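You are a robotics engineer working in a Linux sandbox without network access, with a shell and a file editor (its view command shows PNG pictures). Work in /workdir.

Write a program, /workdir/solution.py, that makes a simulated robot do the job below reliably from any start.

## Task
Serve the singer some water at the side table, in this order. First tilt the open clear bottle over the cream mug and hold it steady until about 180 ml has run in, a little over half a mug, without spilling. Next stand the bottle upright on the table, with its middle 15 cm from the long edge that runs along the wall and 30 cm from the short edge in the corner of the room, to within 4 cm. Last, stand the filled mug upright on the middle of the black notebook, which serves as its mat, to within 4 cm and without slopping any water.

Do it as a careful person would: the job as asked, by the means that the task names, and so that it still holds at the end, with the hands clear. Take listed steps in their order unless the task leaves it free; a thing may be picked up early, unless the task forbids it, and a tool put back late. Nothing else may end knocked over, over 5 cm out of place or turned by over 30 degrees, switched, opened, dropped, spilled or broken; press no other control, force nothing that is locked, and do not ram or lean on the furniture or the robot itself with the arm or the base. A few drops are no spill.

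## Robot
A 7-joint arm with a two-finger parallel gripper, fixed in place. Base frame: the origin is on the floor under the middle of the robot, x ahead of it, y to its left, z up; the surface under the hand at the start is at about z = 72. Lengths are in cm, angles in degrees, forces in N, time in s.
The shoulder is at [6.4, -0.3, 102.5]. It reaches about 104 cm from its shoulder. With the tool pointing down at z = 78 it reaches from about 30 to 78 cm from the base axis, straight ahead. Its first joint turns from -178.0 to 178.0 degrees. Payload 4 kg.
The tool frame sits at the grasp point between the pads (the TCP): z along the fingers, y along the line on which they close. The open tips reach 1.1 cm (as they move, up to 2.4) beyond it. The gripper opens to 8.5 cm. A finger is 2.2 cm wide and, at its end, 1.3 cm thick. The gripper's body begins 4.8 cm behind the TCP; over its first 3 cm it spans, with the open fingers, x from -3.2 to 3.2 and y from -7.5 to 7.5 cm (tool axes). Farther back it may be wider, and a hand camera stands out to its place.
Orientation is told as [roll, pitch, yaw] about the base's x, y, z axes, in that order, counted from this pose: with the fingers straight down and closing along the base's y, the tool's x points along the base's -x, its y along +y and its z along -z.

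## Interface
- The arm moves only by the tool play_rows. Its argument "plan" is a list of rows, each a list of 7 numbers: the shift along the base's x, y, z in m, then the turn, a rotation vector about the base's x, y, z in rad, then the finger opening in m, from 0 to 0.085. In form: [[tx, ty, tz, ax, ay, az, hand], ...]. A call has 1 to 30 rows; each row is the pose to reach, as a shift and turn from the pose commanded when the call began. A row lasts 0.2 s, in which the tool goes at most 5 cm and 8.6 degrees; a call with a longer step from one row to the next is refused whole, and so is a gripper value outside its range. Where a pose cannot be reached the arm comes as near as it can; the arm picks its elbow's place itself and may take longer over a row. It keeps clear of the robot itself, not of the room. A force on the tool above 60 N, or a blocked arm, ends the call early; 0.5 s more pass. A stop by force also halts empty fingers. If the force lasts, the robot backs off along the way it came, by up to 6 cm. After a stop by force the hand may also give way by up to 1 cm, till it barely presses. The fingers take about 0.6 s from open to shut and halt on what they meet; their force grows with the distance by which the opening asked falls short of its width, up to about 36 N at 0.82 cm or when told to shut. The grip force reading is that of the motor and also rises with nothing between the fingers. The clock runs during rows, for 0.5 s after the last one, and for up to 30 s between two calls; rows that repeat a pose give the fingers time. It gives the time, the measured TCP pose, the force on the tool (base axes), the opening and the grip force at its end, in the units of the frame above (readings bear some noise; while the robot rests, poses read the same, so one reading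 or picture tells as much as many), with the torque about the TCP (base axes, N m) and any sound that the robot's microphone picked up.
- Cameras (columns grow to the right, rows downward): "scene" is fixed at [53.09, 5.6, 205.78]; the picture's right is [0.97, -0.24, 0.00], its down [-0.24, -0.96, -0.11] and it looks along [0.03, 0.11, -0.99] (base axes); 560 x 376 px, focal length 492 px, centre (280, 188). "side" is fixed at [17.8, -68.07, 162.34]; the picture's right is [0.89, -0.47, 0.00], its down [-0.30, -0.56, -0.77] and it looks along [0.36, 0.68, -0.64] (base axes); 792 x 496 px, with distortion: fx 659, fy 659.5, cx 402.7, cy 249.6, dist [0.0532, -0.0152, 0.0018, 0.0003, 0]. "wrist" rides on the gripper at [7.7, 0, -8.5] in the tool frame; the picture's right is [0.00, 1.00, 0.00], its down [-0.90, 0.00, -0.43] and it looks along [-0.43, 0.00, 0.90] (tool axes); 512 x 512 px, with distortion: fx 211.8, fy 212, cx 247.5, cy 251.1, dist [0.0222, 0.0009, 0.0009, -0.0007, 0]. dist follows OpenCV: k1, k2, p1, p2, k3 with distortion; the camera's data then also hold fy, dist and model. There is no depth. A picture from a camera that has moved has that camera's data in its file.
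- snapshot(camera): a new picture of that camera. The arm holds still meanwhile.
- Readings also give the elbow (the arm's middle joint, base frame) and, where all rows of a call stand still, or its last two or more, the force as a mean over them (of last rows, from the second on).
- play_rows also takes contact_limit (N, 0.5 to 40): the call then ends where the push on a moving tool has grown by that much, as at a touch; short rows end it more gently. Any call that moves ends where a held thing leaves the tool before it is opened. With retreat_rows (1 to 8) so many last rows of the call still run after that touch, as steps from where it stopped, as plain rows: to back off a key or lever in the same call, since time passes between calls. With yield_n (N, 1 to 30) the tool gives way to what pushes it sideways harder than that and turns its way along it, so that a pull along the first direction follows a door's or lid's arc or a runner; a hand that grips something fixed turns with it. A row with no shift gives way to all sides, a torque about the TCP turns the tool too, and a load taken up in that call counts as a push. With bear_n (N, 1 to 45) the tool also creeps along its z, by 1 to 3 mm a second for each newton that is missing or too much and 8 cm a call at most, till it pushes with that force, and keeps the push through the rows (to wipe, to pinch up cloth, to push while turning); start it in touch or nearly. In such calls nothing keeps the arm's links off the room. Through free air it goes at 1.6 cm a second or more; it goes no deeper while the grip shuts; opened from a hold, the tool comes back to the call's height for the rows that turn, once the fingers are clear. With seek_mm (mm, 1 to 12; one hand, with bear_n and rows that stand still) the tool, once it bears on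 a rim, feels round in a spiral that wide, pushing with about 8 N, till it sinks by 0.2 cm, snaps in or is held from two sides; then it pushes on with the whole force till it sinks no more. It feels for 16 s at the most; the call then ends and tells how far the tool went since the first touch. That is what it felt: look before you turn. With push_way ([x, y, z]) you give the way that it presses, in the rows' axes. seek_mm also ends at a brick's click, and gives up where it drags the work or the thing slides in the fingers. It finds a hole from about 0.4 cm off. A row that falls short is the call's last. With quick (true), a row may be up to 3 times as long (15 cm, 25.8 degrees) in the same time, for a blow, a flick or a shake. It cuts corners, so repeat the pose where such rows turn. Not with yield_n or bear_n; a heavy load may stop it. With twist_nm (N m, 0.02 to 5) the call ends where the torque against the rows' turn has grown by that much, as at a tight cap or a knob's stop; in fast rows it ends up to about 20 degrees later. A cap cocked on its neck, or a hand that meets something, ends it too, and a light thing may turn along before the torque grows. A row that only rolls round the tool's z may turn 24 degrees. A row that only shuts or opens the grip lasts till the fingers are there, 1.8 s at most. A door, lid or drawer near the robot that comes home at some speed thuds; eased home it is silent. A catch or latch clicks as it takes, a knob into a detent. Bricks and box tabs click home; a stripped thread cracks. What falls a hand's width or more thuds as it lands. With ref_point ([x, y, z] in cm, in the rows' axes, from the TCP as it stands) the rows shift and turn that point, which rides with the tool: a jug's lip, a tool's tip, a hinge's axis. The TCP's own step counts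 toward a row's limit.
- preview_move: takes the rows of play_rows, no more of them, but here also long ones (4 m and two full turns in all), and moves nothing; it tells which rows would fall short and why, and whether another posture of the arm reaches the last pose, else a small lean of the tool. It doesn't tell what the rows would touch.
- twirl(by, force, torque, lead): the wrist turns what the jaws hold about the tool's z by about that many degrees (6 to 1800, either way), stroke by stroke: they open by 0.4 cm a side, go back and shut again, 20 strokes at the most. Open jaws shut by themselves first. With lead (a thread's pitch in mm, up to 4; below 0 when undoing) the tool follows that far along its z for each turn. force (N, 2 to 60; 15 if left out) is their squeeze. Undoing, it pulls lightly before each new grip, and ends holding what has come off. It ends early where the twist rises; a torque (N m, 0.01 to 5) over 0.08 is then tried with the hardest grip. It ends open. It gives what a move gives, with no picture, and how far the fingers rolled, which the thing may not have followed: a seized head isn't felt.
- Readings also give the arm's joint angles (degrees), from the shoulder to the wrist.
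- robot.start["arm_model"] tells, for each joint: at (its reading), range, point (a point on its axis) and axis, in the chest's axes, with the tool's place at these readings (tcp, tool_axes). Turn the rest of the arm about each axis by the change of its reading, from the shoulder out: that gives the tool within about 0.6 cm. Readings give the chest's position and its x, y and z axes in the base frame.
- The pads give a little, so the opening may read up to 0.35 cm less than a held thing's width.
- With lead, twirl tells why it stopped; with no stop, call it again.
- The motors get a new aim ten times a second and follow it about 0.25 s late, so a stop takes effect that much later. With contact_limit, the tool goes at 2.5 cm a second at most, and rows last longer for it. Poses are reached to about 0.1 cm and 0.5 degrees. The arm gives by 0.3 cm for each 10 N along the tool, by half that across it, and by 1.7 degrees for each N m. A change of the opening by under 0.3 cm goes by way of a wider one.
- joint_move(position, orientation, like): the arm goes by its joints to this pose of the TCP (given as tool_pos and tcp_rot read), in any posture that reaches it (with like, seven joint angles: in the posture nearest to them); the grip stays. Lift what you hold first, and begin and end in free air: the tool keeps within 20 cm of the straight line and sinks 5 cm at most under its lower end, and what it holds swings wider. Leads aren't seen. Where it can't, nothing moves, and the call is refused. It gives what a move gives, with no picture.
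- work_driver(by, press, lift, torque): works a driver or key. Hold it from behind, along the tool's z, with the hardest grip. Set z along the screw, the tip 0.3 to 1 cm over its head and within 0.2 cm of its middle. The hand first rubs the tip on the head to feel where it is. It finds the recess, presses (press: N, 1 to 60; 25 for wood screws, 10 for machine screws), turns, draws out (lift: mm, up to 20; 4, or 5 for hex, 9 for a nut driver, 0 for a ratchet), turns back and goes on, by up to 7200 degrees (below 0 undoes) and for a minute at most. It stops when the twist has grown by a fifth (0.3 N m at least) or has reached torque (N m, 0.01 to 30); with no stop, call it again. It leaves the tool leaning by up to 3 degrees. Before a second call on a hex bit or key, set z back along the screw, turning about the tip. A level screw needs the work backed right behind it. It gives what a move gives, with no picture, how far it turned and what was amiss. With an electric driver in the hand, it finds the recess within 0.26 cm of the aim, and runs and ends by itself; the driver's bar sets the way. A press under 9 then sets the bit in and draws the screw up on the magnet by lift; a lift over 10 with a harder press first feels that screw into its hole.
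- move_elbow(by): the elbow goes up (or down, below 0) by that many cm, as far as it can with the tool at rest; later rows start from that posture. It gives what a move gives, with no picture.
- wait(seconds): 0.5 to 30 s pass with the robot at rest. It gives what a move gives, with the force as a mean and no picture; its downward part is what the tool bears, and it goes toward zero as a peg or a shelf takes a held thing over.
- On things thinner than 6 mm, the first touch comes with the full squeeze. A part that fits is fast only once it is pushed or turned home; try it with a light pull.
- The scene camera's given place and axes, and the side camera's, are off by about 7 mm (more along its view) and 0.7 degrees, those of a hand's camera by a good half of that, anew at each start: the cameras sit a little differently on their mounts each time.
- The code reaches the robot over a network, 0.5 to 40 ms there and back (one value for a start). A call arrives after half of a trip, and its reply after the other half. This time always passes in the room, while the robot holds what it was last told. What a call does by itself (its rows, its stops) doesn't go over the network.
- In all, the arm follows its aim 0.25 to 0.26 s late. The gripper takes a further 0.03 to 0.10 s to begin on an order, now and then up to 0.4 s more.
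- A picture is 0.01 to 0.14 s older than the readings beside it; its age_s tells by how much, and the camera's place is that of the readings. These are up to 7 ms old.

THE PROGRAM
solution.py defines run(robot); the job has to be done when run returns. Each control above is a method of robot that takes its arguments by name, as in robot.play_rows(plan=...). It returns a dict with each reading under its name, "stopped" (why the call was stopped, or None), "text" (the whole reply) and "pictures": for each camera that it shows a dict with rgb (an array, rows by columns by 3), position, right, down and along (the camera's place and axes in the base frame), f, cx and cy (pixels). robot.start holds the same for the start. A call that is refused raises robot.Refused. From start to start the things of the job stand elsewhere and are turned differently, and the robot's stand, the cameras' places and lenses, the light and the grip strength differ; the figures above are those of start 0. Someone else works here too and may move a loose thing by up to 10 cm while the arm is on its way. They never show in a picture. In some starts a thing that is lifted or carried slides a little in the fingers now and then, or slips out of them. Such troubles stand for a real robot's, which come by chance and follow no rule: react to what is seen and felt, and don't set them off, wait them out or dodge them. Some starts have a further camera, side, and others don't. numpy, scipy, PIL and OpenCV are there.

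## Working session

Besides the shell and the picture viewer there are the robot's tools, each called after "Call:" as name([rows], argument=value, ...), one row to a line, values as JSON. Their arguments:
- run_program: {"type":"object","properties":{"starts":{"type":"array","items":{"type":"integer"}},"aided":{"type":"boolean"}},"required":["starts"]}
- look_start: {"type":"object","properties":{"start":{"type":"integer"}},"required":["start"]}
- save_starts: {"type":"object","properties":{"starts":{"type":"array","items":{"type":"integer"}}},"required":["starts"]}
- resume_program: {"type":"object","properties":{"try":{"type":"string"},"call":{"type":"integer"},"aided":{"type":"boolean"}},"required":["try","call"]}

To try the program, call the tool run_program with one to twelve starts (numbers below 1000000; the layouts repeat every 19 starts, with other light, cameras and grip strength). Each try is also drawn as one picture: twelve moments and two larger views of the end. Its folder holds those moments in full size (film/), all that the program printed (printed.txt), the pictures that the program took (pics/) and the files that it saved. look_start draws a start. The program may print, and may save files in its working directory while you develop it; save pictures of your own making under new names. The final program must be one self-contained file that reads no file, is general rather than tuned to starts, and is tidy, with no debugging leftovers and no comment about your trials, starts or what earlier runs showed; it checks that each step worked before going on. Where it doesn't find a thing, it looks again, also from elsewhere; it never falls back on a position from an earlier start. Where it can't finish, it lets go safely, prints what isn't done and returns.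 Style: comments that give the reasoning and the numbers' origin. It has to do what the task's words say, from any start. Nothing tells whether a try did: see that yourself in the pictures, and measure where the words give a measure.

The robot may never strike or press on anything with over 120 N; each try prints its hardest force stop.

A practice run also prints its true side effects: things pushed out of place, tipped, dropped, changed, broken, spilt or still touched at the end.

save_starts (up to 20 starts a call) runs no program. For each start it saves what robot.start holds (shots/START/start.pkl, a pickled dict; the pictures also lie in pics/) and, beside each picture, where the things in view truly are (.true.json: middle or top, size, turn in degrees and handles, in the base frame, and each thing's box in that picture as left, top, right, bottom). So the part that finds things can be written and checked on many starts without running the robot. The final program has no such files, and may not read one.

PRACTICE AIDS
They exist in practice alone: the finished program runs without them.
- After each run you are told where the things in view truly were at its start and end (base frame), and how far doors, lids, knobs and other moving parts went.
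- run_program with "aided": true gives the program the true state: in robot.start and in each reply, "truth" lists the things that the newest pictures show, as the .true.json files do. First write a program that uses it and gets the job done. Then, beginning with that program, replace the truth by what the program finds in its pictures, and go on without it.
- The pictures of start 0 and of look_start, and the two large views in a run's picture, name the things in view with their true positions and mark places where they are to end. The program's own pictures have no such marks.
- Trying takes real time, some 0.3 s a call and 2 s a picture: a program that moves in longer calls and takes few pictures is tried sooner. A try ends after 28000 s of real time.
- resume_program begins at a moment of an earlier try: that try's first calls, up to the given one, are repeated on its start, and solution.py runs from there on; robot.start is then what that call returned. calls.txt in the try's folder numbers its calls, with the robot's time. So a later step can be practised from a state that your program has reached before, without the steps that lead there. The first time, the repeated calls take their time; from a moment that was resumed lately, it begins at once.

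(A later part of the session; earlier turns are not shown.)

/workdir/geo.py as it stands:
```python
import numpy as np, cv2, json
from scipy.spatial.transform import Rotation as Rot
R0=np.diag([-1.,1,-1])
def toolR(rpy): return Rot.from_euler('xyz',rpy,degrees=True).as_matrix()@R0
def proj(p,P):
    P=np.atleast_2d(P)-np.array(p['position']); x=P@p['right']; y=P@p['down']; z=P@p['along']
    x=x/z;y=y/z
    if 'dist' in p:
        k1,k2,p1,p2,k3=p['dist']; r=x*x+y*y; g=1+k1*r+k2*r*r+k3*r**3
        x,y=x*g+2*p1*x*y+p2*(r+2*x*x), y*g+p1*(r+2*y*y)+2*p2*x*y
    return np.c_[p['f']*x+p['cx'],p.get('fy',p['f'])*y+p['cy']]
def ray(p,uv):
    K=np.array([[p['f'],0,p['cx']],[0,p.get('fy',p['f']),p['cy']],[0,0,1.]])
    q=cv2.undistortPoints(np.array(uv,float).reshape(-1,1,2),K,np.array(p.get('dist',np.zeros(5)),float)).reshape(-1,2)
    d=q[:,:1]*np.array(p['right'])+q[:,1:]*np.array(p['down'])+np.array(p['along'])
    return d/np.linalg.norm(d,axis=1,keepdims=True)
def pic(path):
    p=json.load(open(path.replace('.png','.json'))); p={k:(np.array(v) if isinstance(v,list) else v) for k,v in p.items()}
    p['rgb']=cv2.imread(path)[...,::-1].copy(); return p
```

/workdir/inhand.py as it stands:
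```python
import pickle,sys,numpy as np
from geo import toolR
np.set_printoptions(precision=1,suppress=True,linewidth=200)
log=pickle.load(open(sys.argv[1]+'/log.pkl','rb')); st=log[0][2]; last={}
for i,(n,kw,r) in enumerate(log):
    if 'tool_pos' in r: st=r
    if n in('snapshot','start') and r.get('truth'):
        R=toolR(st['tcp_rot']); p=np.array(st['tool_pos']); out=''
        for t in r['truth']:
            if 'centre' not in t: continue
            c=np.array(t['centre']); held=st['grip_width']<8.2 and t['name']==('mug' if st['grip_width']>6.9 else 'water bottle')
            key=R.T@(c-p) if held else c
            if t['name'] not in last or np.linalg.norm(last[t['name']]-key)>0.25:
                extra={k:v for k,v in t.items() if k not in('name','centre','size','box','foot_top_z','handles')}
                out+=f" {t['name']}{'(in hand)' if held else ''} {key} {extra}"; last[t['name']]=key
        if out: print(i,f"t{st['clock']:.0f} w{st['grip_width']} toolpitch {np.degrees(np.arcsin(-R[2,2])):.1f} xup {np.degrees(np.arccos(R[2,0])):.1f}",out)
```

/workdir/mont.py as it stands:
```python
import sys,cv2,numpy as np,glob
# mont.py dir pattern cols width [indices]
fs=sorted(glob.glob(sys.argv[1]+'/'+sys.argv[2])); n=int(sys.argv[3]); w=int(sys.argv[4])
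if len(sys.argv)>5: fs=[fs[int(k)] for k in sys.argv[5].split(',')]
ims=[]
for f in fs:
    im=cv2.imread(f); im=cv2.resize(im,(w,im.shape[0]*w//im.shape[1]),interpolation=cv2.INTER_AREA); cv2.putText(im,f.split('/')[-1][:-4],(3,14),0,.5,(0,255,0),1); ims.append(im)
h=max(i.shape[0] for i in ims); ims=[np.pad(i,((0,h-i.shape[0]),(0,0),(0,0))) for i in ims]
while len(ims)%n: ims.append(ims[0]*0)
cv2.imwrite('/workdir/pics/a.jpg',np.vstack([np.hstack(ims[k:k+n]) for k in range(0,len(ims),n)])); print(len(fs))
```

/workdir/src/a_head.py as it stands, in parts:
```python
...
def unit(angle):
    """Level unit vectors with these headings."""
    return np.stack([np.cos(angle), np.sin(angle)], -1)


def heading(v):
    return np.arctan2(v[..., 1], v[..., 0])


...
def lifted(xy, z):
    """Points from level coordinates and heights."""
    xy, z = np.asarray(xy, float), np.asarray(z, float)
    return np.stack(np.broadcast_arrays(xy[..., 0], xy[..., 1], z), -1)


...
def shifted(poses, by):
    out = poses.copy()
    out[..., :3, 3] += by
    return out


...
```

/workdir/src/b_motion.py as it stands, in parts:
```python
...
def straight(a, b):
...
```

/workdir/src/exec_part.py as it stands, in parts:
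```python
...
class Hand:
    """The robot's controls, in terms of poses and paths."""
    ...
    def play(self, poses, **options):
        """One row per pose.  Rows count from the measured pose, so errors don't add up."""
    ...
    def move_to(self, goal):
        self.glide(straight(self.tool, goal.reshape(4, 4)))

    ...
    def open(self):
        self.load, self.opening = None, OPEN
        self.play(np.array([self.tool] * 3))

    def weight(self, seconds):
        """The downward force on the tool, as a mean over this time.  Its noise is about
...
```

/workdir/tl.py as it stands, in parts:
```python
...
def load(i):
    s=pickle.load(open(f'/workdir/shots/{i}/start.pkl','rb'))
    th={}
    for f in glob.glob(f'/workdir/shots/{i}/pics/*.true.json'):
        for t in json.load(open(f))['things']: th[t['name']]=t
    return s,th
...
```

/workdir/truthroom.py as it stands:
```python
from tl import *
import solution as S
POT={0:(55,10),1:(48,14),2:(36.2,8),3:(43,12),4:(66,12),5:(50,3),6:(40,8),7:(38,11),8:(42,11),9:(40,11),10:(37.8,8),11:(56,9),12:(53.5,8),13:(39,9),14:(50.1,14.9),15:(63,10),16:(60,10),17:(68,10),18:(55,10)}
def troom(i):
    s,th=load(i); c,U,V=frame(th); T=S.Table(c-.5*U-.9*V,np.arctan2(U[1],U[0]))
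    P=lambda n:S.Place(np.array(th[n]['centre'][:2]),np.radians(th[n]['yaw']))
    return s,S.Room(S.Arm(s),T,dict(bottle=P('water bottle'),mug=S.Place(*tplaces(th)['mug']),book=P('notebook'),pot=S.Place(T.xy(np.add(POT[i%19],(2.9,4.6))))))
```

View /workdir/pics/a.jpg

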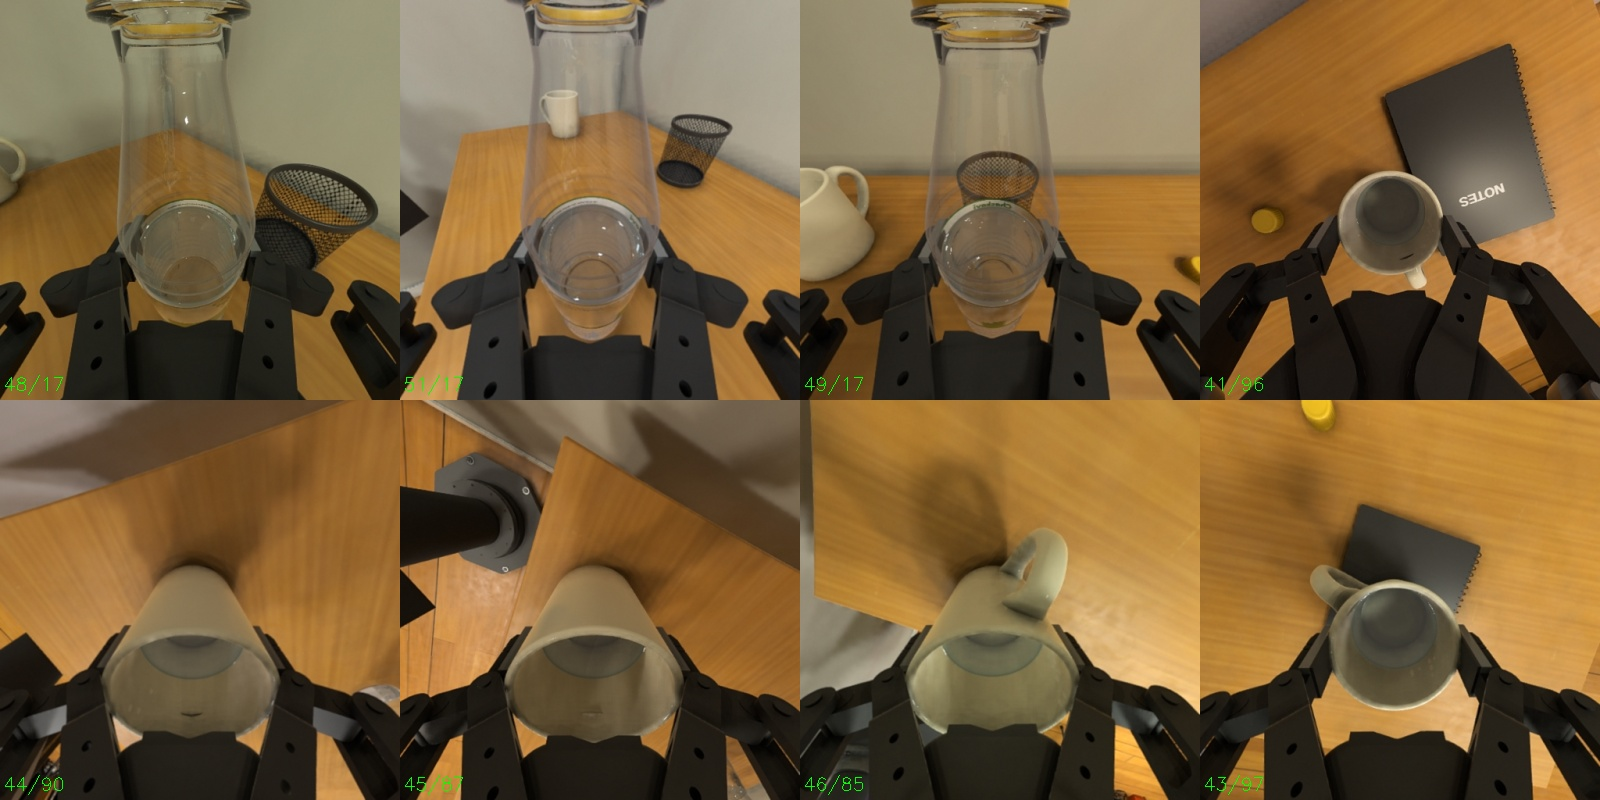

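```bash
cd /workdir && export OMP_NUM_THREADS=1
for s in 43 45 46 49; do echo == $s; python3 inhand.py runs/010_start$s | grep "in hand" | cut -c1-200; done; python3 - <<'E'
import json,glob
for s in range(39,53):
    for f in glob.glob(f'runs/0*_start{s}/pics/000_wrist.json')[:1]:
        j=json.load(open(f)); print(s,{k:(round(v,1) if isinstance(v,float) else v) for k,v in j.items() if k in('f','fy','cx','cy')}, j.get('dist',[0])[0])
E
cat truecal.py; cat tplan.py
```

```text
== 43
17 t49 w5.96 toolpitch 17.9 xup 17.9  water bottle(in hand) [ 0.5 -0.  -0.2] {'yaw': 109.0, 'tilt': 0}
86 t177 w7.72 toolpitch 72.3 xup 72.3  mug(in hand) [ 0.8 -1.4  2.1] {'yaw': -130.0, 'tilt': 0}
89 t182 w7.76 toolpitch 72.4 xup 72.4  mug(in hand) [ 0.1 -1.4  3.9] {'yaw': -129.0, 'tilt': 0}
97 t194 w7.76 toolpitch 72.4 xup 72.4  mug(in hand) [-0.  -1.4  4.4] {'yaw': 63.0, 'tilt': 0}
121 t245 w7.83 toolpitch 71.8 xup 71.8  mug(in hand) [-2.2 -0.3  1. ] {'yaw': 63.0, 'tilt': 0}
131 t255 w7.79 toolpitch 71.8 xup 71.8  mug(in hand) [-2.2 -0.1  1.3] {'yaw': 68.0, 'tilt': 1}
== 45
17 t44 w5.85 toolpitch 18.0 xup 18.0  water bottle(in hand) [ 0.6 -0.  -0.2] {'yaw': 16.0, 'tilt': 0}
63 t136 w5.85 toolpitch 17.8 xup 17.8  water bottle(in hand) [-0.  -0.  -0.3] {'yaw': -47.0, 'tilt': 2}
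87 t175 w7.79 toolpitch 89.7 xup 89.9  mug(in hand) [-1.6 -0.   1.7] {'yaw': -22.0, 'tilt': 0}
111 t223 w7.71 toolpitch 89.7 xup 90.0  mug(in hand) [-1.6 -0.1  1.8] {'yaw': -20.0, 'tilt': 0}
136 t273 w7.76 toolpitch 89.5 xup 90.1  mug(in hand) [-1.6 -0.   1.7] {'yaw': -20.0, 'tilt': 0}
161 t324 w7.87 toolpitch 89.8 xup 90.1  mug(in hand) [-1.7 -0.   1.7] {'yaw': -20.0, 'tilt': 0}
185 t373 w7.87 toolpitch 89.8 xup 90.0  mug(in hand) [-1.6 -0.   1.5] {'yaw': -20.0, 'tilt': 0}
210 t425 w7.83 toolpitch 89.6 xup 90.4  mug(in hand) [-1.7 -0.1  1.7] {'yaw': -20.0, 'tilt': 0}
== 46
17 t51 w5.96 toolpitch 18.0 xup 18.0  water bottle(in hand) [ 0.5 -0.  -0.2] {'yaw': 49.0, 'tilt': 0}
54 t132 w5.88 toolpitch 20.5 xup 20.5  water bottle(in hand) [ 0.3 -0.  -0.3] {'yaw': 85.0, 'tilt': 2}
61 t140 w5.82 toolpitch 23.8 xup 23.8  water bottle(in hand) [-0.3 -0.  -0.3] {'yaw': 2.0, 'tilt': 1}
85 t176 w7.94 toolpitch 89.9 xup 90.0  mug(in hand) [1.7 0.7 1.6] {'yaw': 47.0, 'tilt': 0}
111 t236 w7.76 toolpitch 72.1 xup 72.1  mug(in hand) [1.1 0.7 2.2] {'yaw': 127.0, 'tilt': 0}
121 t251 w7.7 toolpitch 72.0 xup 72.0  mug(in hand) [0.8 0.7 2.8] {'yaw': 31.0, 'tilt': 2}
== 49
17 t51 w5.99 toolpitch 18.1 xup 18.1  water bottle(in hand) [ 0.6  0.  -0.3] {'yaw': 90.0, 'tilt': 0}
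43 t116 w5.99 toolpitch 18.4 xup 18.4  water bottle(in hand) [ 0.6 -0.  -0.2] {'yaw': 108.0, 'tilt': 0}
67 t167 w5.83 toolpitch 17.5 xup 17.5  water bottle(in hand) [ 0.5  0.1 -0.4] {'yaw': 106.0, 'tilt': 0}
94 t222 w5.99 toolpitch 17.6 xup 17.6  water bottle(in hand) [ 0.5 -0.  -0.2] {'yaw': 106.0, 'tilt': 0}
104 t233 w5.84 toolpitch 17.6 xup 17.6  water bottle(in hand) [ 0.2  0.  -0.3] {'yaw': 116.0, 'tilt': 1}
138 t306 w5.84 toolpitch 22.9 xup 22.9  water bottle(in hand) [-0.   0.  -0.3] {'yaw': 110.0, 'tilt': 2}
162 t343 w7.89 toolpitch 72.2 xup 72.2  mug(in hand) [1.  1.2 2. ] {'yaw': -10.0, 'tilt': 0}
172 t355 w7.83 toolpitch 71.8 xup 71.8  mug(in hand) [0.7 1.3 2.2] {'yaw': -57.0, 'tilt': 1}
39 {'f': 211.8, 'cx': 247.5, 'cy': 251.1, 'fy': 212.0} 0.0222
40 {'f': 211.8, 'cx': 247.5, 'cy': 251.1, 'fy': 212.0} 0.0222
41 {'f': 211.8, 'cx': 247.5, 'cy': 251.1, 'fy': 212.0} 0.0222
42 {'f': 211.8, 'cx': 247.5, 'cy': 251.1, 'fy': 212.0} 0.0222
43 {'f': 211.8, 'cx': 247.5, 'cy': 251.1, 'fy': 212.0} 0.0222
44 {'f': 211.8, 'cx': 247.5, 'cy': 251.1, 'fy': 212.0} 0.0222
45 {'f': 211.8, 'cx': 247.5, 'cy': 251.1, 'fy': 212.0} 0.0222
46 {'f': 211.8, 'cx': 247.5, 'cy': 251.1, 'fy': 212.0} 0.0222
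47 {'f': 211.8, 'cx': 247.5, 'cy': 251.1, 'fy': 212.0} 0.0222
48 {'f': 211.8, 'cx': 247.5, 'cy': 251.1, 'fy': 212.0} 0.0222
49 {'f': 211.8, 'cx': 247.5, 'cy': 251.1, 'fy': 212.0} 0.0222
50 {'f': 211.8, 'cx': 247.5, 'cy': 251.1, 'fy': 212.0} 0.0222
51 {'f': 211.8, 'cx': 247.5, 'cy': 251.1, 'fy': 212.0} 0.0222
52 {'f': 211.8, 'cx': 247.5, 'cy': 251.1, 'fy': 212.0} 0.0222
from tvis import *
from scipy.optimize import minimize
def wristviews(d,maxn=99,openonly=True):
    start,snaps,log=runlog(d); arm=S.Arm(start); known=tplaces(start['truth']); out=[]
    for s in snaps: 
        for k,v in tplaces(s['truth'] or []).items(): known.setdefault(k,v)
    out.append((mk('wrist',start['pictures']['wrist'],start,arm),dict(known)))
    for s in snaps:
        tp=tplaces(s['truth'] or []); known.update(tp)
        if s['cam']=='wrist' and s['state']['grip_width']>8.3:
            k=dict(known)
            if 'mug' in k and S.beyond_book(k['mug'][0],S.Place(*k['book']))<0: del k['mug']
            out.append((mk('wrist',pic(s['file']),s['state'],arm),k))
    return out[:maxn]
def fit(VW):
    rng=np.random.default_rng(0); m=np.zeros(6); cam=S.pose((7.7,0,-8.5))
    for gap in (1,.7,.5,.4,.3,.25,.2,.15,.1,.1,.07,.05,.05):
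        tries=m+gap*rng.normal(size=(400,6))*[.8,.8,.8,.015,.015,.015]; M=cam@S.pose(tries[:,:3],tries[:,3:])@np.linalg.inv(cam); sc=0
        for v,tp in VW:
            P=v.tool@np.linalg.inv(M)@np.linalg.inv(v.tool)
            cues=[c for n,(xy,yaw) in tp.items() for c in S.CUES[n](v,xy[None],np.array([yaw or 0.]),max(gap*.7,.2))]
            sc=sc+v.match([c._replace(more=S.apply(P,c.more),less=S.apply(P,c.less)) for c in cues])[0]
        m=tries[np.argsort(-sc)[:12]].mean(0)
    return m
if __name__=='__main__':
  R=[]
  for d in sys.argv[1:]:
    VW=wristviews(d); m=fit(VW); sh=S.camera_shift([v for v,_ in VW[:3]],VW[2][0].tool); R.append(np.r_[m[:3],sh])
    print(d[-7:],len(VW),'true',m[:3],np.degrees(m[3:]),'pads',sh)
  R=np.array(R); print(R.mean(0),R.std(0),(R[:,3:]-R[:,:3]).std(0))
from truthroom import *; import time,sys
np.set_printoptions(precision=0,suppress=True,linewidth=200)
D=np.degrees
def one(i,s,room):
    t=time.time(); q=np.radians(s['joint angles']); goal=room.table.xy(S.SPOT)
    try:
        p=S.plan_grasp(room,'bottle',q); c0=p.cost[0]; r2=room.changed(bottle=None)
        goal=r2.with_finger_room(goal); p=S.plan_bottle(r2,p,goal); c={k:v[0] for k,v in p.choices.items()}
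        az=S.heading(room.things['bottle'].xy-S.SHOULDER_XY)
        print(i,'B %.0f %.0f'%(c0,p.cost[0]),D([c['pitch'],S.wrap(c['yaw']-az),c['side'],c['turn']]),c['height'],c['bulge'],'%.0fs'%(time.time()-t),end=' ')
        r3=room.changed(bottle=S.Place(goal)); t=time.time()
        p=S.plan_grasp(r3,'mug',p.q[0]); c0=p.cost[0]
        p=S.plan_set_down(r3.changed(mug=None),'mug',p,room.things['book'].xy); c={k:v[0] for k,v in p.choices.items()}
        az=S.heading(room.things['mug'].xy-S.SHOULDER_XY)
        print('  M %.0f %.0f'%(c0,p.cost[0]),D([c['pitch'],S.wrap(c['yaw']-az),S.wrap(c['handle']),c['turn']]),c['height'],c['bulge'],'%.0fs'%(time.time()-t))
    except S.Trouble as e:
        import traceback; print(i,'FAIL',[f.name for f in traceback.extract_tb(e.__traceback__)])
if __name__=='__main__':
  for i in map(int,sys.argv[1:]) if sys.argv[1:] else range(19): one(i,*troom(i))
```

```bash
cd /workdir && export OMP_NUM_THREADS=1; cat > gl.py <<'E'
import pickle,sys,numpy as np
from geo import toolR
np.set_printoptions(precision=2,suppress=True,linewidth=200)
log=pickle.load(open(sys.argv[1]+'/log.pkl','rb')); a,b=int(sys.argv[2]),int(sys.argv[3]); st=log[0][2]
for i,(n,kw,r) in enumerate(log):
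    if 'tool_pos' in r: st=r
    if not a<=i<=b: continue
    if n=='snapshot':
        if kw['camera']!='wrist': continue
        R=toolR(st['tcp_rot']); p=np.array(st['tool_pos'])
        for t in r.get('truth') or []:
            if st['grip_width']<8.2 and t['name']==('mug' if st['grip_width']>6.9 else 'water bottle'): print(i,'   inhand',R.T@(np.array(t['centre'])-p),'tilt',t['tilt'])
    else: print(i,n[:6],len(kw.get('plan',[])),'t',r['clock'],'w',r['grip_width'],'gf',r['grip_force'],'F',r['force'],'T',r['ft_torque'],'z',r['tool_pos'][2],{k:v for k,v in r.items() if 'sound' in k})
E
python3 gl.py runs/010_start47 15 35; python3 gl.py runs/010_start41 84 100; python3 gl.py runs/010_start46 53 62; for s in 39 41 43 44 45 46 47 48 49 50 51 52; do python3 gl.py runs/010_start$s 16 16 | cut -c1-50; done
```

```text
15 play_r 6 t 43.2 w 8.53 gf 0.1 F [-0.2, 0.3, -0.2] T [0.01, 0.04, -0.01] z 82.0 {}
16 play_r 3 t 44.8 w 5.92 gf 20.1 F [-0.1, -0.2, 0.2] T [0.07, 0.03, 0.01] z 81.99 {}
17    inhand [ 0.72  0.   -0.08] tilt 0
18 play_r 4 t 46.6 w 5.95 gf 19.3 F [-0.3, -0.3, -2.5] T [-0.02, -0.03, -0.01] z 85.01 {}
19 wait 0 t 49.1 w 5.95 gf 20.1 F [-0.4, 0.3, -2.8] T [-0.01, 0.03, 0.02] z 84.99 {}
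20    inhand [-0.92 -0.    0.7 ] tilt 0
22    inhand [-0.92 -0.    0.7 ] tilt 0
24 play_r 4 t 53.9 w 5.95 gf 19.6 F [0.2, 0.7, -2.5] T [0.02, 0.0, 0.01] z 87.85 {}
25 play_r 12 t 56.8 w 5.95 gf 19.9 F [0.9, 0.1, -2.8] T [-0.01, -0.02, 0.01] z 87.78 {}
26 play_r 3 t 57.9 w 5.95 gf 19.7 F [0.4, -0.1, -3.4] T [-0.03, 0.01, -0.03] z 87.19 {}
27    inhand [-0.93  0.05  0.73] tilt 2
29    inhand [-0.93  0.05  0.73] tilt 2
31 wait 0 t 62.0 w 5.95 gf 19.9 F [-0.9, -0.9, -3.0] T [0.02, -0.02, -0.02] z 87.23 {}
32 play_r 14 t 65.4 w 5.94 gf 19.5 F [-0.9, 0.3, -2.4] T [0.12, 0.04, 0.03] z 83.29 {}
33 wait 0 t 77.9 w 5.94 gf 19.6 F [0.3, -0.8, -3.0] T [0.12, 0.06, 0.0] z 83.31 {}
34    inhand [-1.51 -0.06  0.98] tilt 38
35 play_r 14 t 82.1 w 5.96 gf 19.9 F [0.0, 0.4, -3.8] T [-0.09, -0.05, 0.02] z 87.25 {}
84 play_r 6 t 169.9 w 8.53 gf 0.1 F [0.2, -0.4, 0.1] T [0.01, 0.03, -0.02] z 78.22 {}
85 play_r 3 t 171.2 w 7.91 gf 34.3 F [1.1, 1.9, 1.5] T [0.22, -0.14, 0.02] z 78.37 {}
86    inhand [-2.04  0.55  1.09] tilt 0
87 play_r 4 t 173.5 w 7.91 gf 34.0 F [-1.2, 0.1, -4.3] T [-0.02, -0.03, -0.03] z 81.29 {}
88 wait 0 t 176.0 w 7.91 gf 34.6 F [-0.2, -0.2, -4.9] T [0.03, 0.05, 0.02] z 81.3 {}
89    inhand [-1.98  0.48  1.04] tilt 0
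91    inhand [-1.98  0.48  1.04] tilt 0
93 play_r 3 t 179.6 w 7.85 gf 35.3 F [1.3, 1.0, 2.4] T [-0.03, -0.05, -0.01] z 82.1 {}
94 play_r 26 t 185.3 w 7.85 gf 34.4 F [-4.4, 3.6, 4.4] T [0.09, 0.09, 0.0] z 82.12 {}
95 play_r 3 t 186.4 w 7.85 gf 34.5 F [-5.4, 4.6, 11.6] T [0.11, 0.05, 0.02] z 82.07 {}
96    inhand [-2.65  0.68  4.67] tilt 0
98    inhand [-2.56  0.71  4.71] tilt 0
100 play_r 5 t 191.2 w 7.85 gf 34.5 F [-0.5, 0.2, -4.6] T [0.01, 0.02, 0.01] z 84.66 {}
53 play_r 14 t 131.9 w 5.88 gf 29.7 F [0.4, -0.1, -1.1] T [-0.01, -0.01, -0.01] z 85.5 {}
54    inhand [ 0.31 -0.01 -0.32] tilt 2
56    inhand [ 0.31 -0.01 -0.32] tilt 2
58 play_r 3 t 134.9 w 5.88 gf 29.5 F [0.5, -0.2, -2.2] T [0.01, -0.03, 0.01] z 85.96 {}
59 play_r 17 t 138.8 w 5.82 gf 29.8 F [-0.4, 0.5, -1.4] T [-0.04, -0.05, -0.01] z 85.87 {}
60 play_r 3 t 140.0 w 5.82 gf 29.2 F [0.8, 0.0, -0.7] T [-0.01, -0.04, -0.01] z 85.28 {}
61    inhand [-0.35 -0.03 -0.34] tilt 1
16 play_r 3 t 46.9 w 6.07 gf 29.1 F [-0.2, -1.2, -
16 play_r 3 t 45.0 w 5.89 gf 34.5 F [0.8, -0.6, 2.
16 play_r 3 t 48.6 w 5.96 gf 36.5 F [0.3, 0.1, 3.0
16 play_r 3 t 50.5 w 5.88 gf 42.8 F [0.2, -1.1, 0.
16 play_r 3 t 43.9 w 5.85 gf 30.2 F [0.9, 0.6, 1.0
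16 play_r 3 t 51.1 w 5.96 gf 33.3 F [0.3, -0.4, 2.
16 play_r 3 t 44.8 w 5.92 gf 20.1 F [-0.1, -0.2, 0
16 play_r 3 t 55.5 w 5.94 gf 22.6 F [0.2, -0.6, 2.
16 play_r 3 t 51.1 w 5.99 gf 36.3 F [0.3, 0.8, -0.
16 play_r 3 t 46.6 w 5.84 gf 37.0 F [-0.9, 1.4, 2.
16 play_r 3 t 44.3 w 5.95 gf 32.2 F [0.2, 0.0, 2.6
16 play_r 3 t 45.6 w 5.91 gf 20.2 F [-1.3, 0.3, -0
```

```bash
cd /workdir
cat src/a_head.py src/b_motion.py src/exec_part.py > solution.py; cat >> solution.py <<'E'

def run(robot):
    h=Hand(robot); h.opening=0.0
    T=h.tool; back=-lifted(unit(heading(T[:2,2])),0); side=np.cross(back,(0,0,1))
    for lim in (1.5,2.0,2.5,3.0):
        out=[]
        for k in range(4):
            goal=shifted(T,side*(4 if k%2==0 else -4)); t0=h.state['clock']
            p=straight(h.tool,goal); s=h.play(np.array([p(x) for x in np.linspace(0,1,17)[1:]]),contact_limit=lim)
            out.append((s and s[8:18],round(h.state['clock']-t0,1)))
        print(lim,out)
    h.move_to(shifted(T,(0,0,-2.7)))
    rows=[[*(back*0.004*(k+1)),0,0,0,0.0 if k<3 else 0.085] for k in range(12)]
    r=robot.play_rows(plan=rows,contact_limit=2.4); print(r['text'][:900])
E
```

```text
(no output)
```

Call:
resume_program(try="010_start50", call=19, aided=true)

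```text
start 50: the program ran to its end; ended at 110 s after 18 calls; force stops 0; side effects: none; picture: runs/011_start50/film.png
truly, at the start (base frame, cm): water bottle middle [37.3, -20.1, 82.6], turned -74.0 degrees; mug middle [36.1, 4.5, 76.7], turned -66.0 degrees; side table top top [51.0, -22.5, 72.0], turned 90.0 degrees; notebook middle [53.1, -63.8, 72.6], turned -154.0 degrees
truly, at the end (base frame, cm): water bottle middle [37.3, -20.1, 82.6], turned -74.0 degrees; mug middle [36.1, 4.5, 76.7], turned -66.0 degrees; side table top top [51.0, -22.5, 72.0], turned 90.0 degrees; notebook middle [53.1, -63.8, 72.6], turned -154.0 degrees; lid middle [60.0, -43.5, 72.6], turned 90.0 degrees; pen pot middle [66.0, -21.0, 76.9], turned 90.0 degrees
1.5 [(None, 3.7), (None, 3.8), (None, 3.7), (None, 3.8)]
2.0 [(None, 3.8), (None, 3.8), (None, 3.8), (None, 3.7)]
2.5 [(None, 3.8), (None, 3.7), (None, 3.8), (None, 3.7)]
3.0 [(None, 3.8), (None, 3.7), (None, 3.8), (None, 3.8)]
clock: 109.7
tool_pos: [44.2, -31.37, 89.51]
tcp_rot: [0.1, 25.0, 153.0]
force: [-0.8, -0.4, 0.4]
ft_torque: [0.0, -0.01, -0.01]
grip_width: 8.5
grip_force: 0.1
joint angles: [-11.3, 26.9, 44.3, 117.7, -60.4, 31.7, 71.6]
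elbow: [24.81, -4.69, 139.94]
joints allow a turn about the tool's z of: [260.0, -220.0]
chest position: [-0.02, -0.0, 102.47]
chest axes: [[1.0, 0.0, 0.0], [0.0, 1.0, 0.0], [0.0, 0.0, 1.0]]
```

```bash
cd /workdir && head -32 runs/010_start50/calls.txt | cut -c1-150; python3 gl.py runs/010_start50 1 22 | cut -c1-120; head -5 runs/011_start50/calls.txt | cut -c1-150;  python3 mont.py runs/011_start50/film '*' 4 300
```

```text
1 9.4 s joint_move
2 9.4 s snapshot
3 12.8 s joint_move
4 12.9 s snapshot
5 22.6 s snapshot
6 23.2 s snapshot
7 34.5 s joint_move
8 34.5 s snapshot
9 34.6 s snapshot
10 34.7 s snapshot
11 37.7 s play_rows
12 37.8 s snapshot
13 42.8 s play_rows
14 42.8 s snapshot
15 45.2 s play_rows
16 46.6 s play_rows
17 46.6 s snapshot
18 48.6 s play_rows
19 51.1 s wait
20 51.2 s snapshot
21 52.0 s snapshot
22 52.1 s snapshot
23 52.1 s snapshot
24 56.3 s play_rows
25 60.2 s play_rows
26 61.4 s play_rows
27 61.4 s snapshot
28 62.2 s snapshot
29 62.3 s snapshot
30 62.4 s snapshot
31 65.6 s wait
32 66.7 s play_rows
1 joint_ 0 t 9.4 w 8.54 gf 0.0 F [0.3, 1.0, 0.8] T [-0.01, 0.02, 0.01] z 111.48 {}
3 joint_ 0 t 12.8 w 8.54 gf 0.0 F [0.7, -0.1, 0.5] T [0.0, 0.02, -0.01] z 106.38 {}
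7 joint_ 0 t 34.5 w 8.54 gf 0.0 F [0.0, -1.3, 0.5] T [0.03, -0.04, 0.0] z 99.29 {}
11 play_r 9 t 37.7 w 8.54 gf 0.0 F [0.1, -0.4, 0.0] T [0.04, -0.07, 0.0] z 86.36 {}
13 play_r 20 t 42.8 w 8.54 gf 0.1 F [-0.6, -0.1, -0.6] T [0.0, 0.01, 0.01] z 81.89 {}
15 play_r 6 t 45.2 w 8.54 gf 0.1 F [0.2, -0.2, 0.0] T [0.02, -0.02, -0.02] z 82.16 {}
16 play_r 3 t 46.6 w 5.84 gf 37.0 F [-0.9, 1.4, 2.0] T [0.08, -0.12, 0.04] z 82.21 {}
17    inhand [ 0.37 -0.03 -0.45] tilt 0
18 play_r 4 t 48.6 w 5.84 gf 36.8 F [-0.2, -0.4, -3.6] T [-0.01, -0.04, 0.0] z 85.14 {}
19 wait 0 t 51.1 w 5.84 gf 37.1 F [0.9, 0.3, -3.3] T [-0.01, 0.01, -0.03] z 85.11 {}
20    inhand [ 0.36  0.03 -0.48] tilt 1
22    inhand [ 0.36  0.03 -0.48] tilt 0
1 9.4 s joint_move
2 9.4 s snapshot
3 12.8 s joint_move
4 12.8 s snapshot
5 22.6 s snapshot
12
```

```bash
cd /workdir && sed -n 5,26p runs/011_start50/calls.txt | cut -c1-150; cat runs/011_start50/printed.txt | head -5; ls runs/011_start50 runs/011_start50/pics
```

```text
5 22.6 s snapshot
6 23.2 s snapshot
7 28.2 s joint_move
8 28.2 s snapshot
9 28.3 s snapshot
10 28.4 s snapshot
11 31.2 s play_rows
12 31.3 s snapshot
13 36.2 s play_rows
14 36.3 s snapshot
15 38.7 s play_rows
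16 40.5 s play_rows
17 40.5 s snapshot
18 42.4 s play_rows
19 45.0 s wait
20 48.7 s play_rows
21 52.5 s play_rows
22 56.2 s play_rows
23 60.0 s play_rows
24 63.8 s play_rows
25 67.6 s play_rows
26 71.4 s play_rows
1.5 [(None, 3.7), (None, 3.8), (None, 3.7), (None, 3.8)]
2.0 [(None, 3.8), (None, 3.8), (None, 3.8), (None, 3.7)]
2.5 [(None, 3.8), (None, 3.7), (None, 3.8), (None, 3.7)]
3.0 [(None, 3.8), (None, 3.7), (None, 3.8), (None, 3.8)]
clock: 109.7
runs/011_start50:
calls.txt
film
film.png
printed.txt
solution.pyls: cannot access 'runs/011_start50/pics': No such file or directory
```

View /workdir/pics/a.jpg

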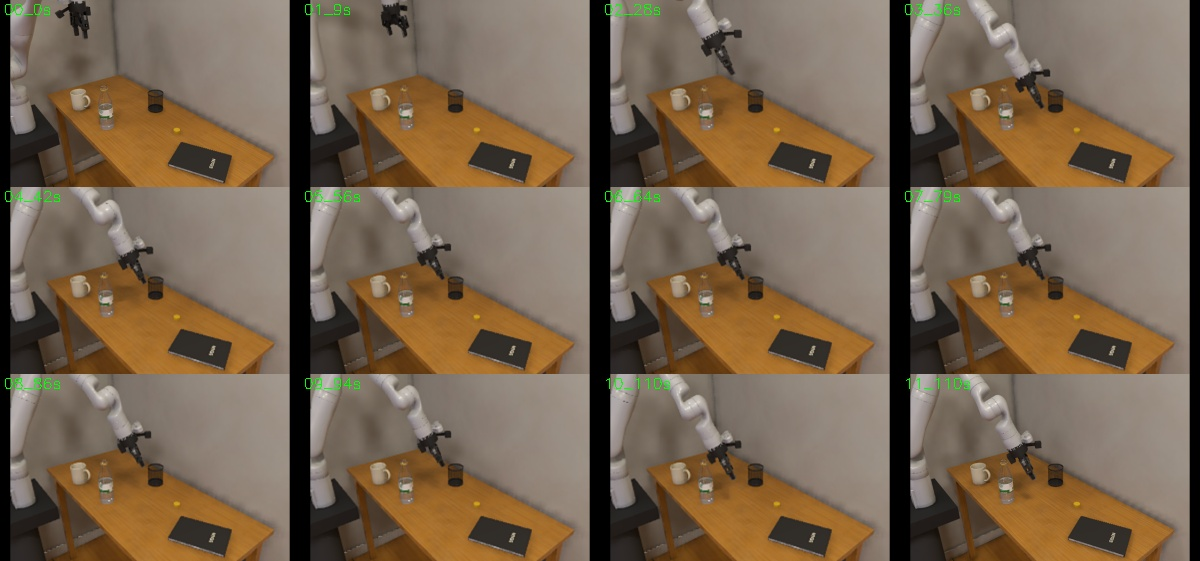

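```bash
cd /workdir && python3 gl.py runs/010_start49 42 49 | cut -c1-120; python3 gl.py runs/010_start45 86 93 | cut -c1-120;  python3 gl.py runs/010_start45 160 166 | cut -c1-120; python3 gl.py runs/010_start43 85 102 | cut -c1-120; python3 - <<'E'
import pickle
log=pickle.load(open('runs/010_start45/log.pkl','rb')); print(log[91][2]['stopped']); print(log[91][2]['text'][:700])
log=pickle.load(open('runs/010_start50/log.pkl','rb')); print(log[7][1], log[7][2]['text'][:300])
E
```

```text
42 play_r 3 t 115.6 w 5.99 gf 36.5 F [-0.9, -0.6, -0.1] T [-0.04, 0.01, -0.01] z 82.03 {}
43    inhand [ 0.62 -0.03 -0.25] tilt 0
44 play_r 5 t 118.4 w 6.01 gf 35.9 F [0.4, -0.3, -2.7] T [0.02, 0.01, 0.0] z 85.45 {}
45 play_r 3 t 119.5 w 6.01 gf 36.3 F [-0.8, 0.5, 3.5] T [-0.04, -0.01, 0.04] z 85.24 {}
46 play_r 3 t 120.6 w 6.01 gf 36.1 F [0.9, 0.4, 2.9] T [0.05, -0.1, 0.03] z 85.24 {}
47 play_r 22 t 121.5 w 6.01 gf 35.8 F [-0.3, 0.4, 0.4] T [0.05, -0.09, 0.01] z 85.25 {}
48 play_r 3 t 123.5 w 8.46 gf 0.1 F [0.2, 0.4, 0.0] T [0.01, 0.02, -0.01] z 85.25 {}
49 play_r 9 t 125.8 w 8.46 gf 0.2 F [0.6, -0.7, 0.3] T [0.0, -0.01, -0.01] z 99.33 {}
86 play_r 3 t 174.7 w 7.79 gf 30.3 F [0.3, 1.3, 4.2] T [0.1, 0.02, -0.06] z 78.43 {}
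87    inhand [-1.63 -0.04  1.73] tilt 0
88 play_r 5 t 177.8 w 7.75 gf 31.2 F [0.2, -0.4, -4.6] T [0.01, 0.0, 0.02] z 81.74 {}
89 play_r 3 t 178.9 w 7.75 gf 30.5 F [-0.2, 0.6, -1.2] T [-0.06, -0.01, 0.01] z 81.51 {}
90 play_r 3 t 180.0 w 7.75 gf 30.8 F [0.0, -1.0, -3.0] T [-0.06, 0.0, 0.02] z 81.48 {}
91 play_r 22 t 181.0 w 7.75 gf 30.9 F [-0.4, 1.4, -3.3] T [0.01, 0.02, 0.02] z 81.47 {}
92 play_r 3 t 182.3 w 8.54 gf 0.0 F [0.7, 0.3, -0.1] T [0.01, 0.03, -0.02] z 81.53 {}
93 play_r 4 t 183.6 w 8.54 gf 0.1 F [0.5, -0.3, 0.4] T [-0.05, 0.03, 0.0] z 81.51 {}
160 play_r 3 t 324.5 w 7.87 gf 30.9 F [0.4, -0.3, -0.2] T [0.05, 0.0, -0.07] z 78.4 {}
161    inhand [-1.72 -0.05  1.7 ] tilt 0
162 play_r 5 t 327.4 w 7.87 gf 30.6 F [1.1, -0.1, -4.9] T [0.01, 0.0, -0.03] z 81.77 {}
163 play_r 3 t 328.5 w 7.67 gf 30.5 F [0.0, 0.0, -3.9] T [-0.02, 0.01, -0.02] z 81.4 {}
164 play_r 21 t 333.2 w 7.67 gf 30.8 F [1.0, 0.5, -4.1] T [-0.01, 0.04, 0.02] z 78.89 {}
165 play_r 21 t 334.6 w 7.67 gf 30.3 F [-0.1, 0.9, -2.1] T [0.01, -0.02, 0.0] z 78.7 {}
166 play_r 3 t 335.9 w 8.51 gf 0.0 F [-0.6, 0.7, 0.5] T [-0.01, -0.03, 0.01] z 78.69 {}
85 play_r 3 t 176.9 w 7.72 gf 36.7 F [1.0, 1.7, 3.9] T [-0.04, 0.09, -0.05] z 78.46 {}
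86    inhand [ 0.82 -1.41  2.1 ] tilt 0
87 play_r 4 t 179.3 w 7.76 gf 36.4 F [1.0, 0.8, -5.9] T [0.02, -0.03, -0.03] z 81.31 {}
88 wait 0 t 181.8 w 7.76 gf 36.7 F [0.3, 0.0, -4.2] T [0.01, -0.01, 0.03] z 81.26 {}
89    inhand [ 0.1  -1.4   3.86] tilt 0
91    inhand [ 0.1  -1.4   3.86] tilt 0
93 play_r 4 t 185.3 w 7.76 gf 37.1 F [0.5, 0.9, -4.9] T [0.02, -0.01, -0.05] z 84.1 {}
94 play_r 17 t 189.3 w 7.76 gf 37.2 F [-0.9, 0.1, -4.6] T [-0.02, -0.01, 0.0] z 84.05 {}
95 play_r 17 t 193.2 w 7.76 gf 35.9 F [1.0, 0.6, -4.8] T [-0.02, 0.01, 0.0] z 83.84 {}
96 play_r 3 t 194.3 w 7.76 gf 37.0 F [0.0, -0.4, -4.5] T [0.0, 0.01, 0.03] z 83.54 {}
97    inhand [-0.04 -1.4   4.43] tilt 0
98 play_r 3 t 196.9 w 7.76 gf 37.0 F [-0.3, 0.3, -5.8] T [0.0, 0.02, 0.01] z 84.02 {}
99 play_r 3 t 198.0 w 7.76 gf 37.2 F [0.9, 0.8, -4.5] T [0.02, 0.01, 0.01] z 83.6 {}
100 play_r 3 t 199.1 w 7.76 gf 36.6 F [-0.4, -1.0, -5.5] T [-0.04, 0.03, 0.0] z 83.56 {}
101 play_r 16 t 202.2 w 7.76 gf 36.6 F [-0.1, -0.1, -3.1] T [0.01, 0.05, -0.01] z 82.32 {}
102 play_r 3 t 203.6 w 8.54 gf 0.0 F [-0.6, -0.2, -0.4] T [-0.02, -0.01, 0.02] z 82.31 {}
stopped in row 2: the force on the tool changed by as much as was asked; the commanded pose now lies on the row's line, as far along as the tool got
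clock: 181.0
tool_pos: [20.43, 40.94, 81.47]
tcp_rot: [0.1, 0.0, -20.2]
force: [-0.4, 1.4, -3.3]
ft_torque: [0.01, 0.02, 0.02]
grip_width: 7.75
grip_force: 30.9
joint angles: [58.3, 36.2, -17.7, 106.6, 16.4, 39.6, 74.3]
elbow: [19.34, 20.72, 136.35]
joints allow a turn about the tool's z of: [320.0, -140.0]
chest position: [-0.01, -0.0, 102.47]
chest axes: [[1.0, 0.0, 0.0], [0.0, 1.0, -0.0001], [0.0, 0.0001, 1.0]]
stopped in row 2: the force on the tool changed by as much as was asked; the commanded pose now lies on the row's line, as far along as the tool got
{'position': [28.873133912654197, -25.099882848966423, 99.30026070420944], 'orientation': [0.0010794516897852913, 71.99969903159337, -149.99854908518992], 'like': [-126.39883508581192, 48.17181201358431, -49.558727847347775, 114.02305205700578, -34.21039304839001, 66.10443190748457, 132.53056039693803]} clock: 34.5
tool_pos: [28.82, -25.09, 99.29]
tcp_rot: [-0.4, 71.9, -150.5]
force: [0.0, -1.3, 0.5]
ft_torque: [0.03, -0.04, 0.0]
grip_width: 8.54
grip_force: 0.0
joint angles: [-126.1, 47.7, -48.8, 114.1, -34.7, 66.5, 133.0]
elbow: [-12.58, -24.22, 131.29]
chest position: [-0.02, -0.0, 102.47]
chest
```

```bash
cd /workdir
sed -n 15,20p runs/010_start52/calls.txt; sed -i 's/for lim in (1.5,2.0,2.5,3.0):/print(h.state["grip_width"])\n    for lim in (1.0,1.5):/' solution.py; tail -16 solution.py
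```

```text
15 44.1 s play_rows
16 45.6 s play_rows
17 45.6 s snapshot
18 47.7 s play_rows
19 50.2 s wait
20 50.2 s snapshot


def run(robot):
    h=Hand(robot); h.opening=0.0
    T=h.tool; back=-lifted(unit(heading(T[:2,2])),0); side=np.cross(back,(0,0,1))
    print(h.state["grip_width"])
    for lim in (1.0,1.5):
        out=[]
        for k in range(4):
            goal=shifted(T,side*(4 if k%2==0 else -4)); t0=h.state['clock']
            p=straight(h.tool,goal); s=h.play(np.array([p(x) for x in np.linspace(0,1,17)[1:]]),contact_limit=lim)
            out.append((s and s[8:18],round(h.state['clock']-t0,1)))
        print(lim,out)
    h.move_to(shifted(T,(0,0,-2.7)))
    rows=[[*(back*0.004*(k+1)),0,0,0,0.0 if k<3 else 0.085] for k in range(12)]
    r=robot.play_rows(plan=rows,contact_limit=2.4); print(r['text'][:900])
```

Call:
resume_program(try="010_start52", call=19, aided=true)

```text
start 52: the program ran to its end; ended at 83 s after 10 calls; force stops 0; side effects: none; picture: runs/012_start52/film.png
truly, at the start (base frame, cm): water bottle middle [58.7, 1.8, 82.6], turned -75.0 degrees; mug middle [28.2, 38.2, 76.7], turned 127.0 degrees; side table top top [59.0, 20.2, 72.0], turned 135.0 degrees; notebook middle [70.9, -11.2, 72.6], turned 44.0 degrees
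truly, at the end (base frame, cm): water bottle middle [58.9, 0.6, 82.6], turned -76.0 degrees; mug middle [28.2, 38.2, 76.7], turned 127.0 degrees; side table top top [59.0, 20.2, 72.0], turned 135.0 degrees; notebook middle [70.9, -11.2, 72.6], turned 44.0 degrees; lid middle [72.9, 9.3, 72.6], turned 135.0 degrees; pen pot middle [61.2, 29.4, 76.9], turned 135.0 degrees
5.94
1.0 [(None, 3.7), (None, 3.7), (None, 3.7), (None, 3.7)]
1.5 [(None, 3.7), (None, 3.8), (None, 3.7), (None, 3.7)]
clock: 82.8
tool_pos: [58.85, 1.17, 82.31]
tcp_rot: [2.1, 71.8, -87.9]
force: [-0.2, -0.5, -0.6]
ft_torque: [0.03, -0.01, -0.01]
grip_width: 8.48
grip_force: 0.2
joint angles: [-50.2, 83.1, -51.6, 68.1, -12.4, 73.3, 119.5]
elbow: [32.0, -32.65, 108.19]
joints allow a turn about the tool's z of: [320.0, -100.0]
chest position: [0.01, 0.01, 102.49]
chest axes: [[1.0, 0.0, 0.0], [0.0, 1.0, 0.0], [0.0, 0.0, 1.0]]
stopped in row 4: the force on the tool changed by as much as was asked; the commanded pose now lies on the row's line, as far along as the tool got
```

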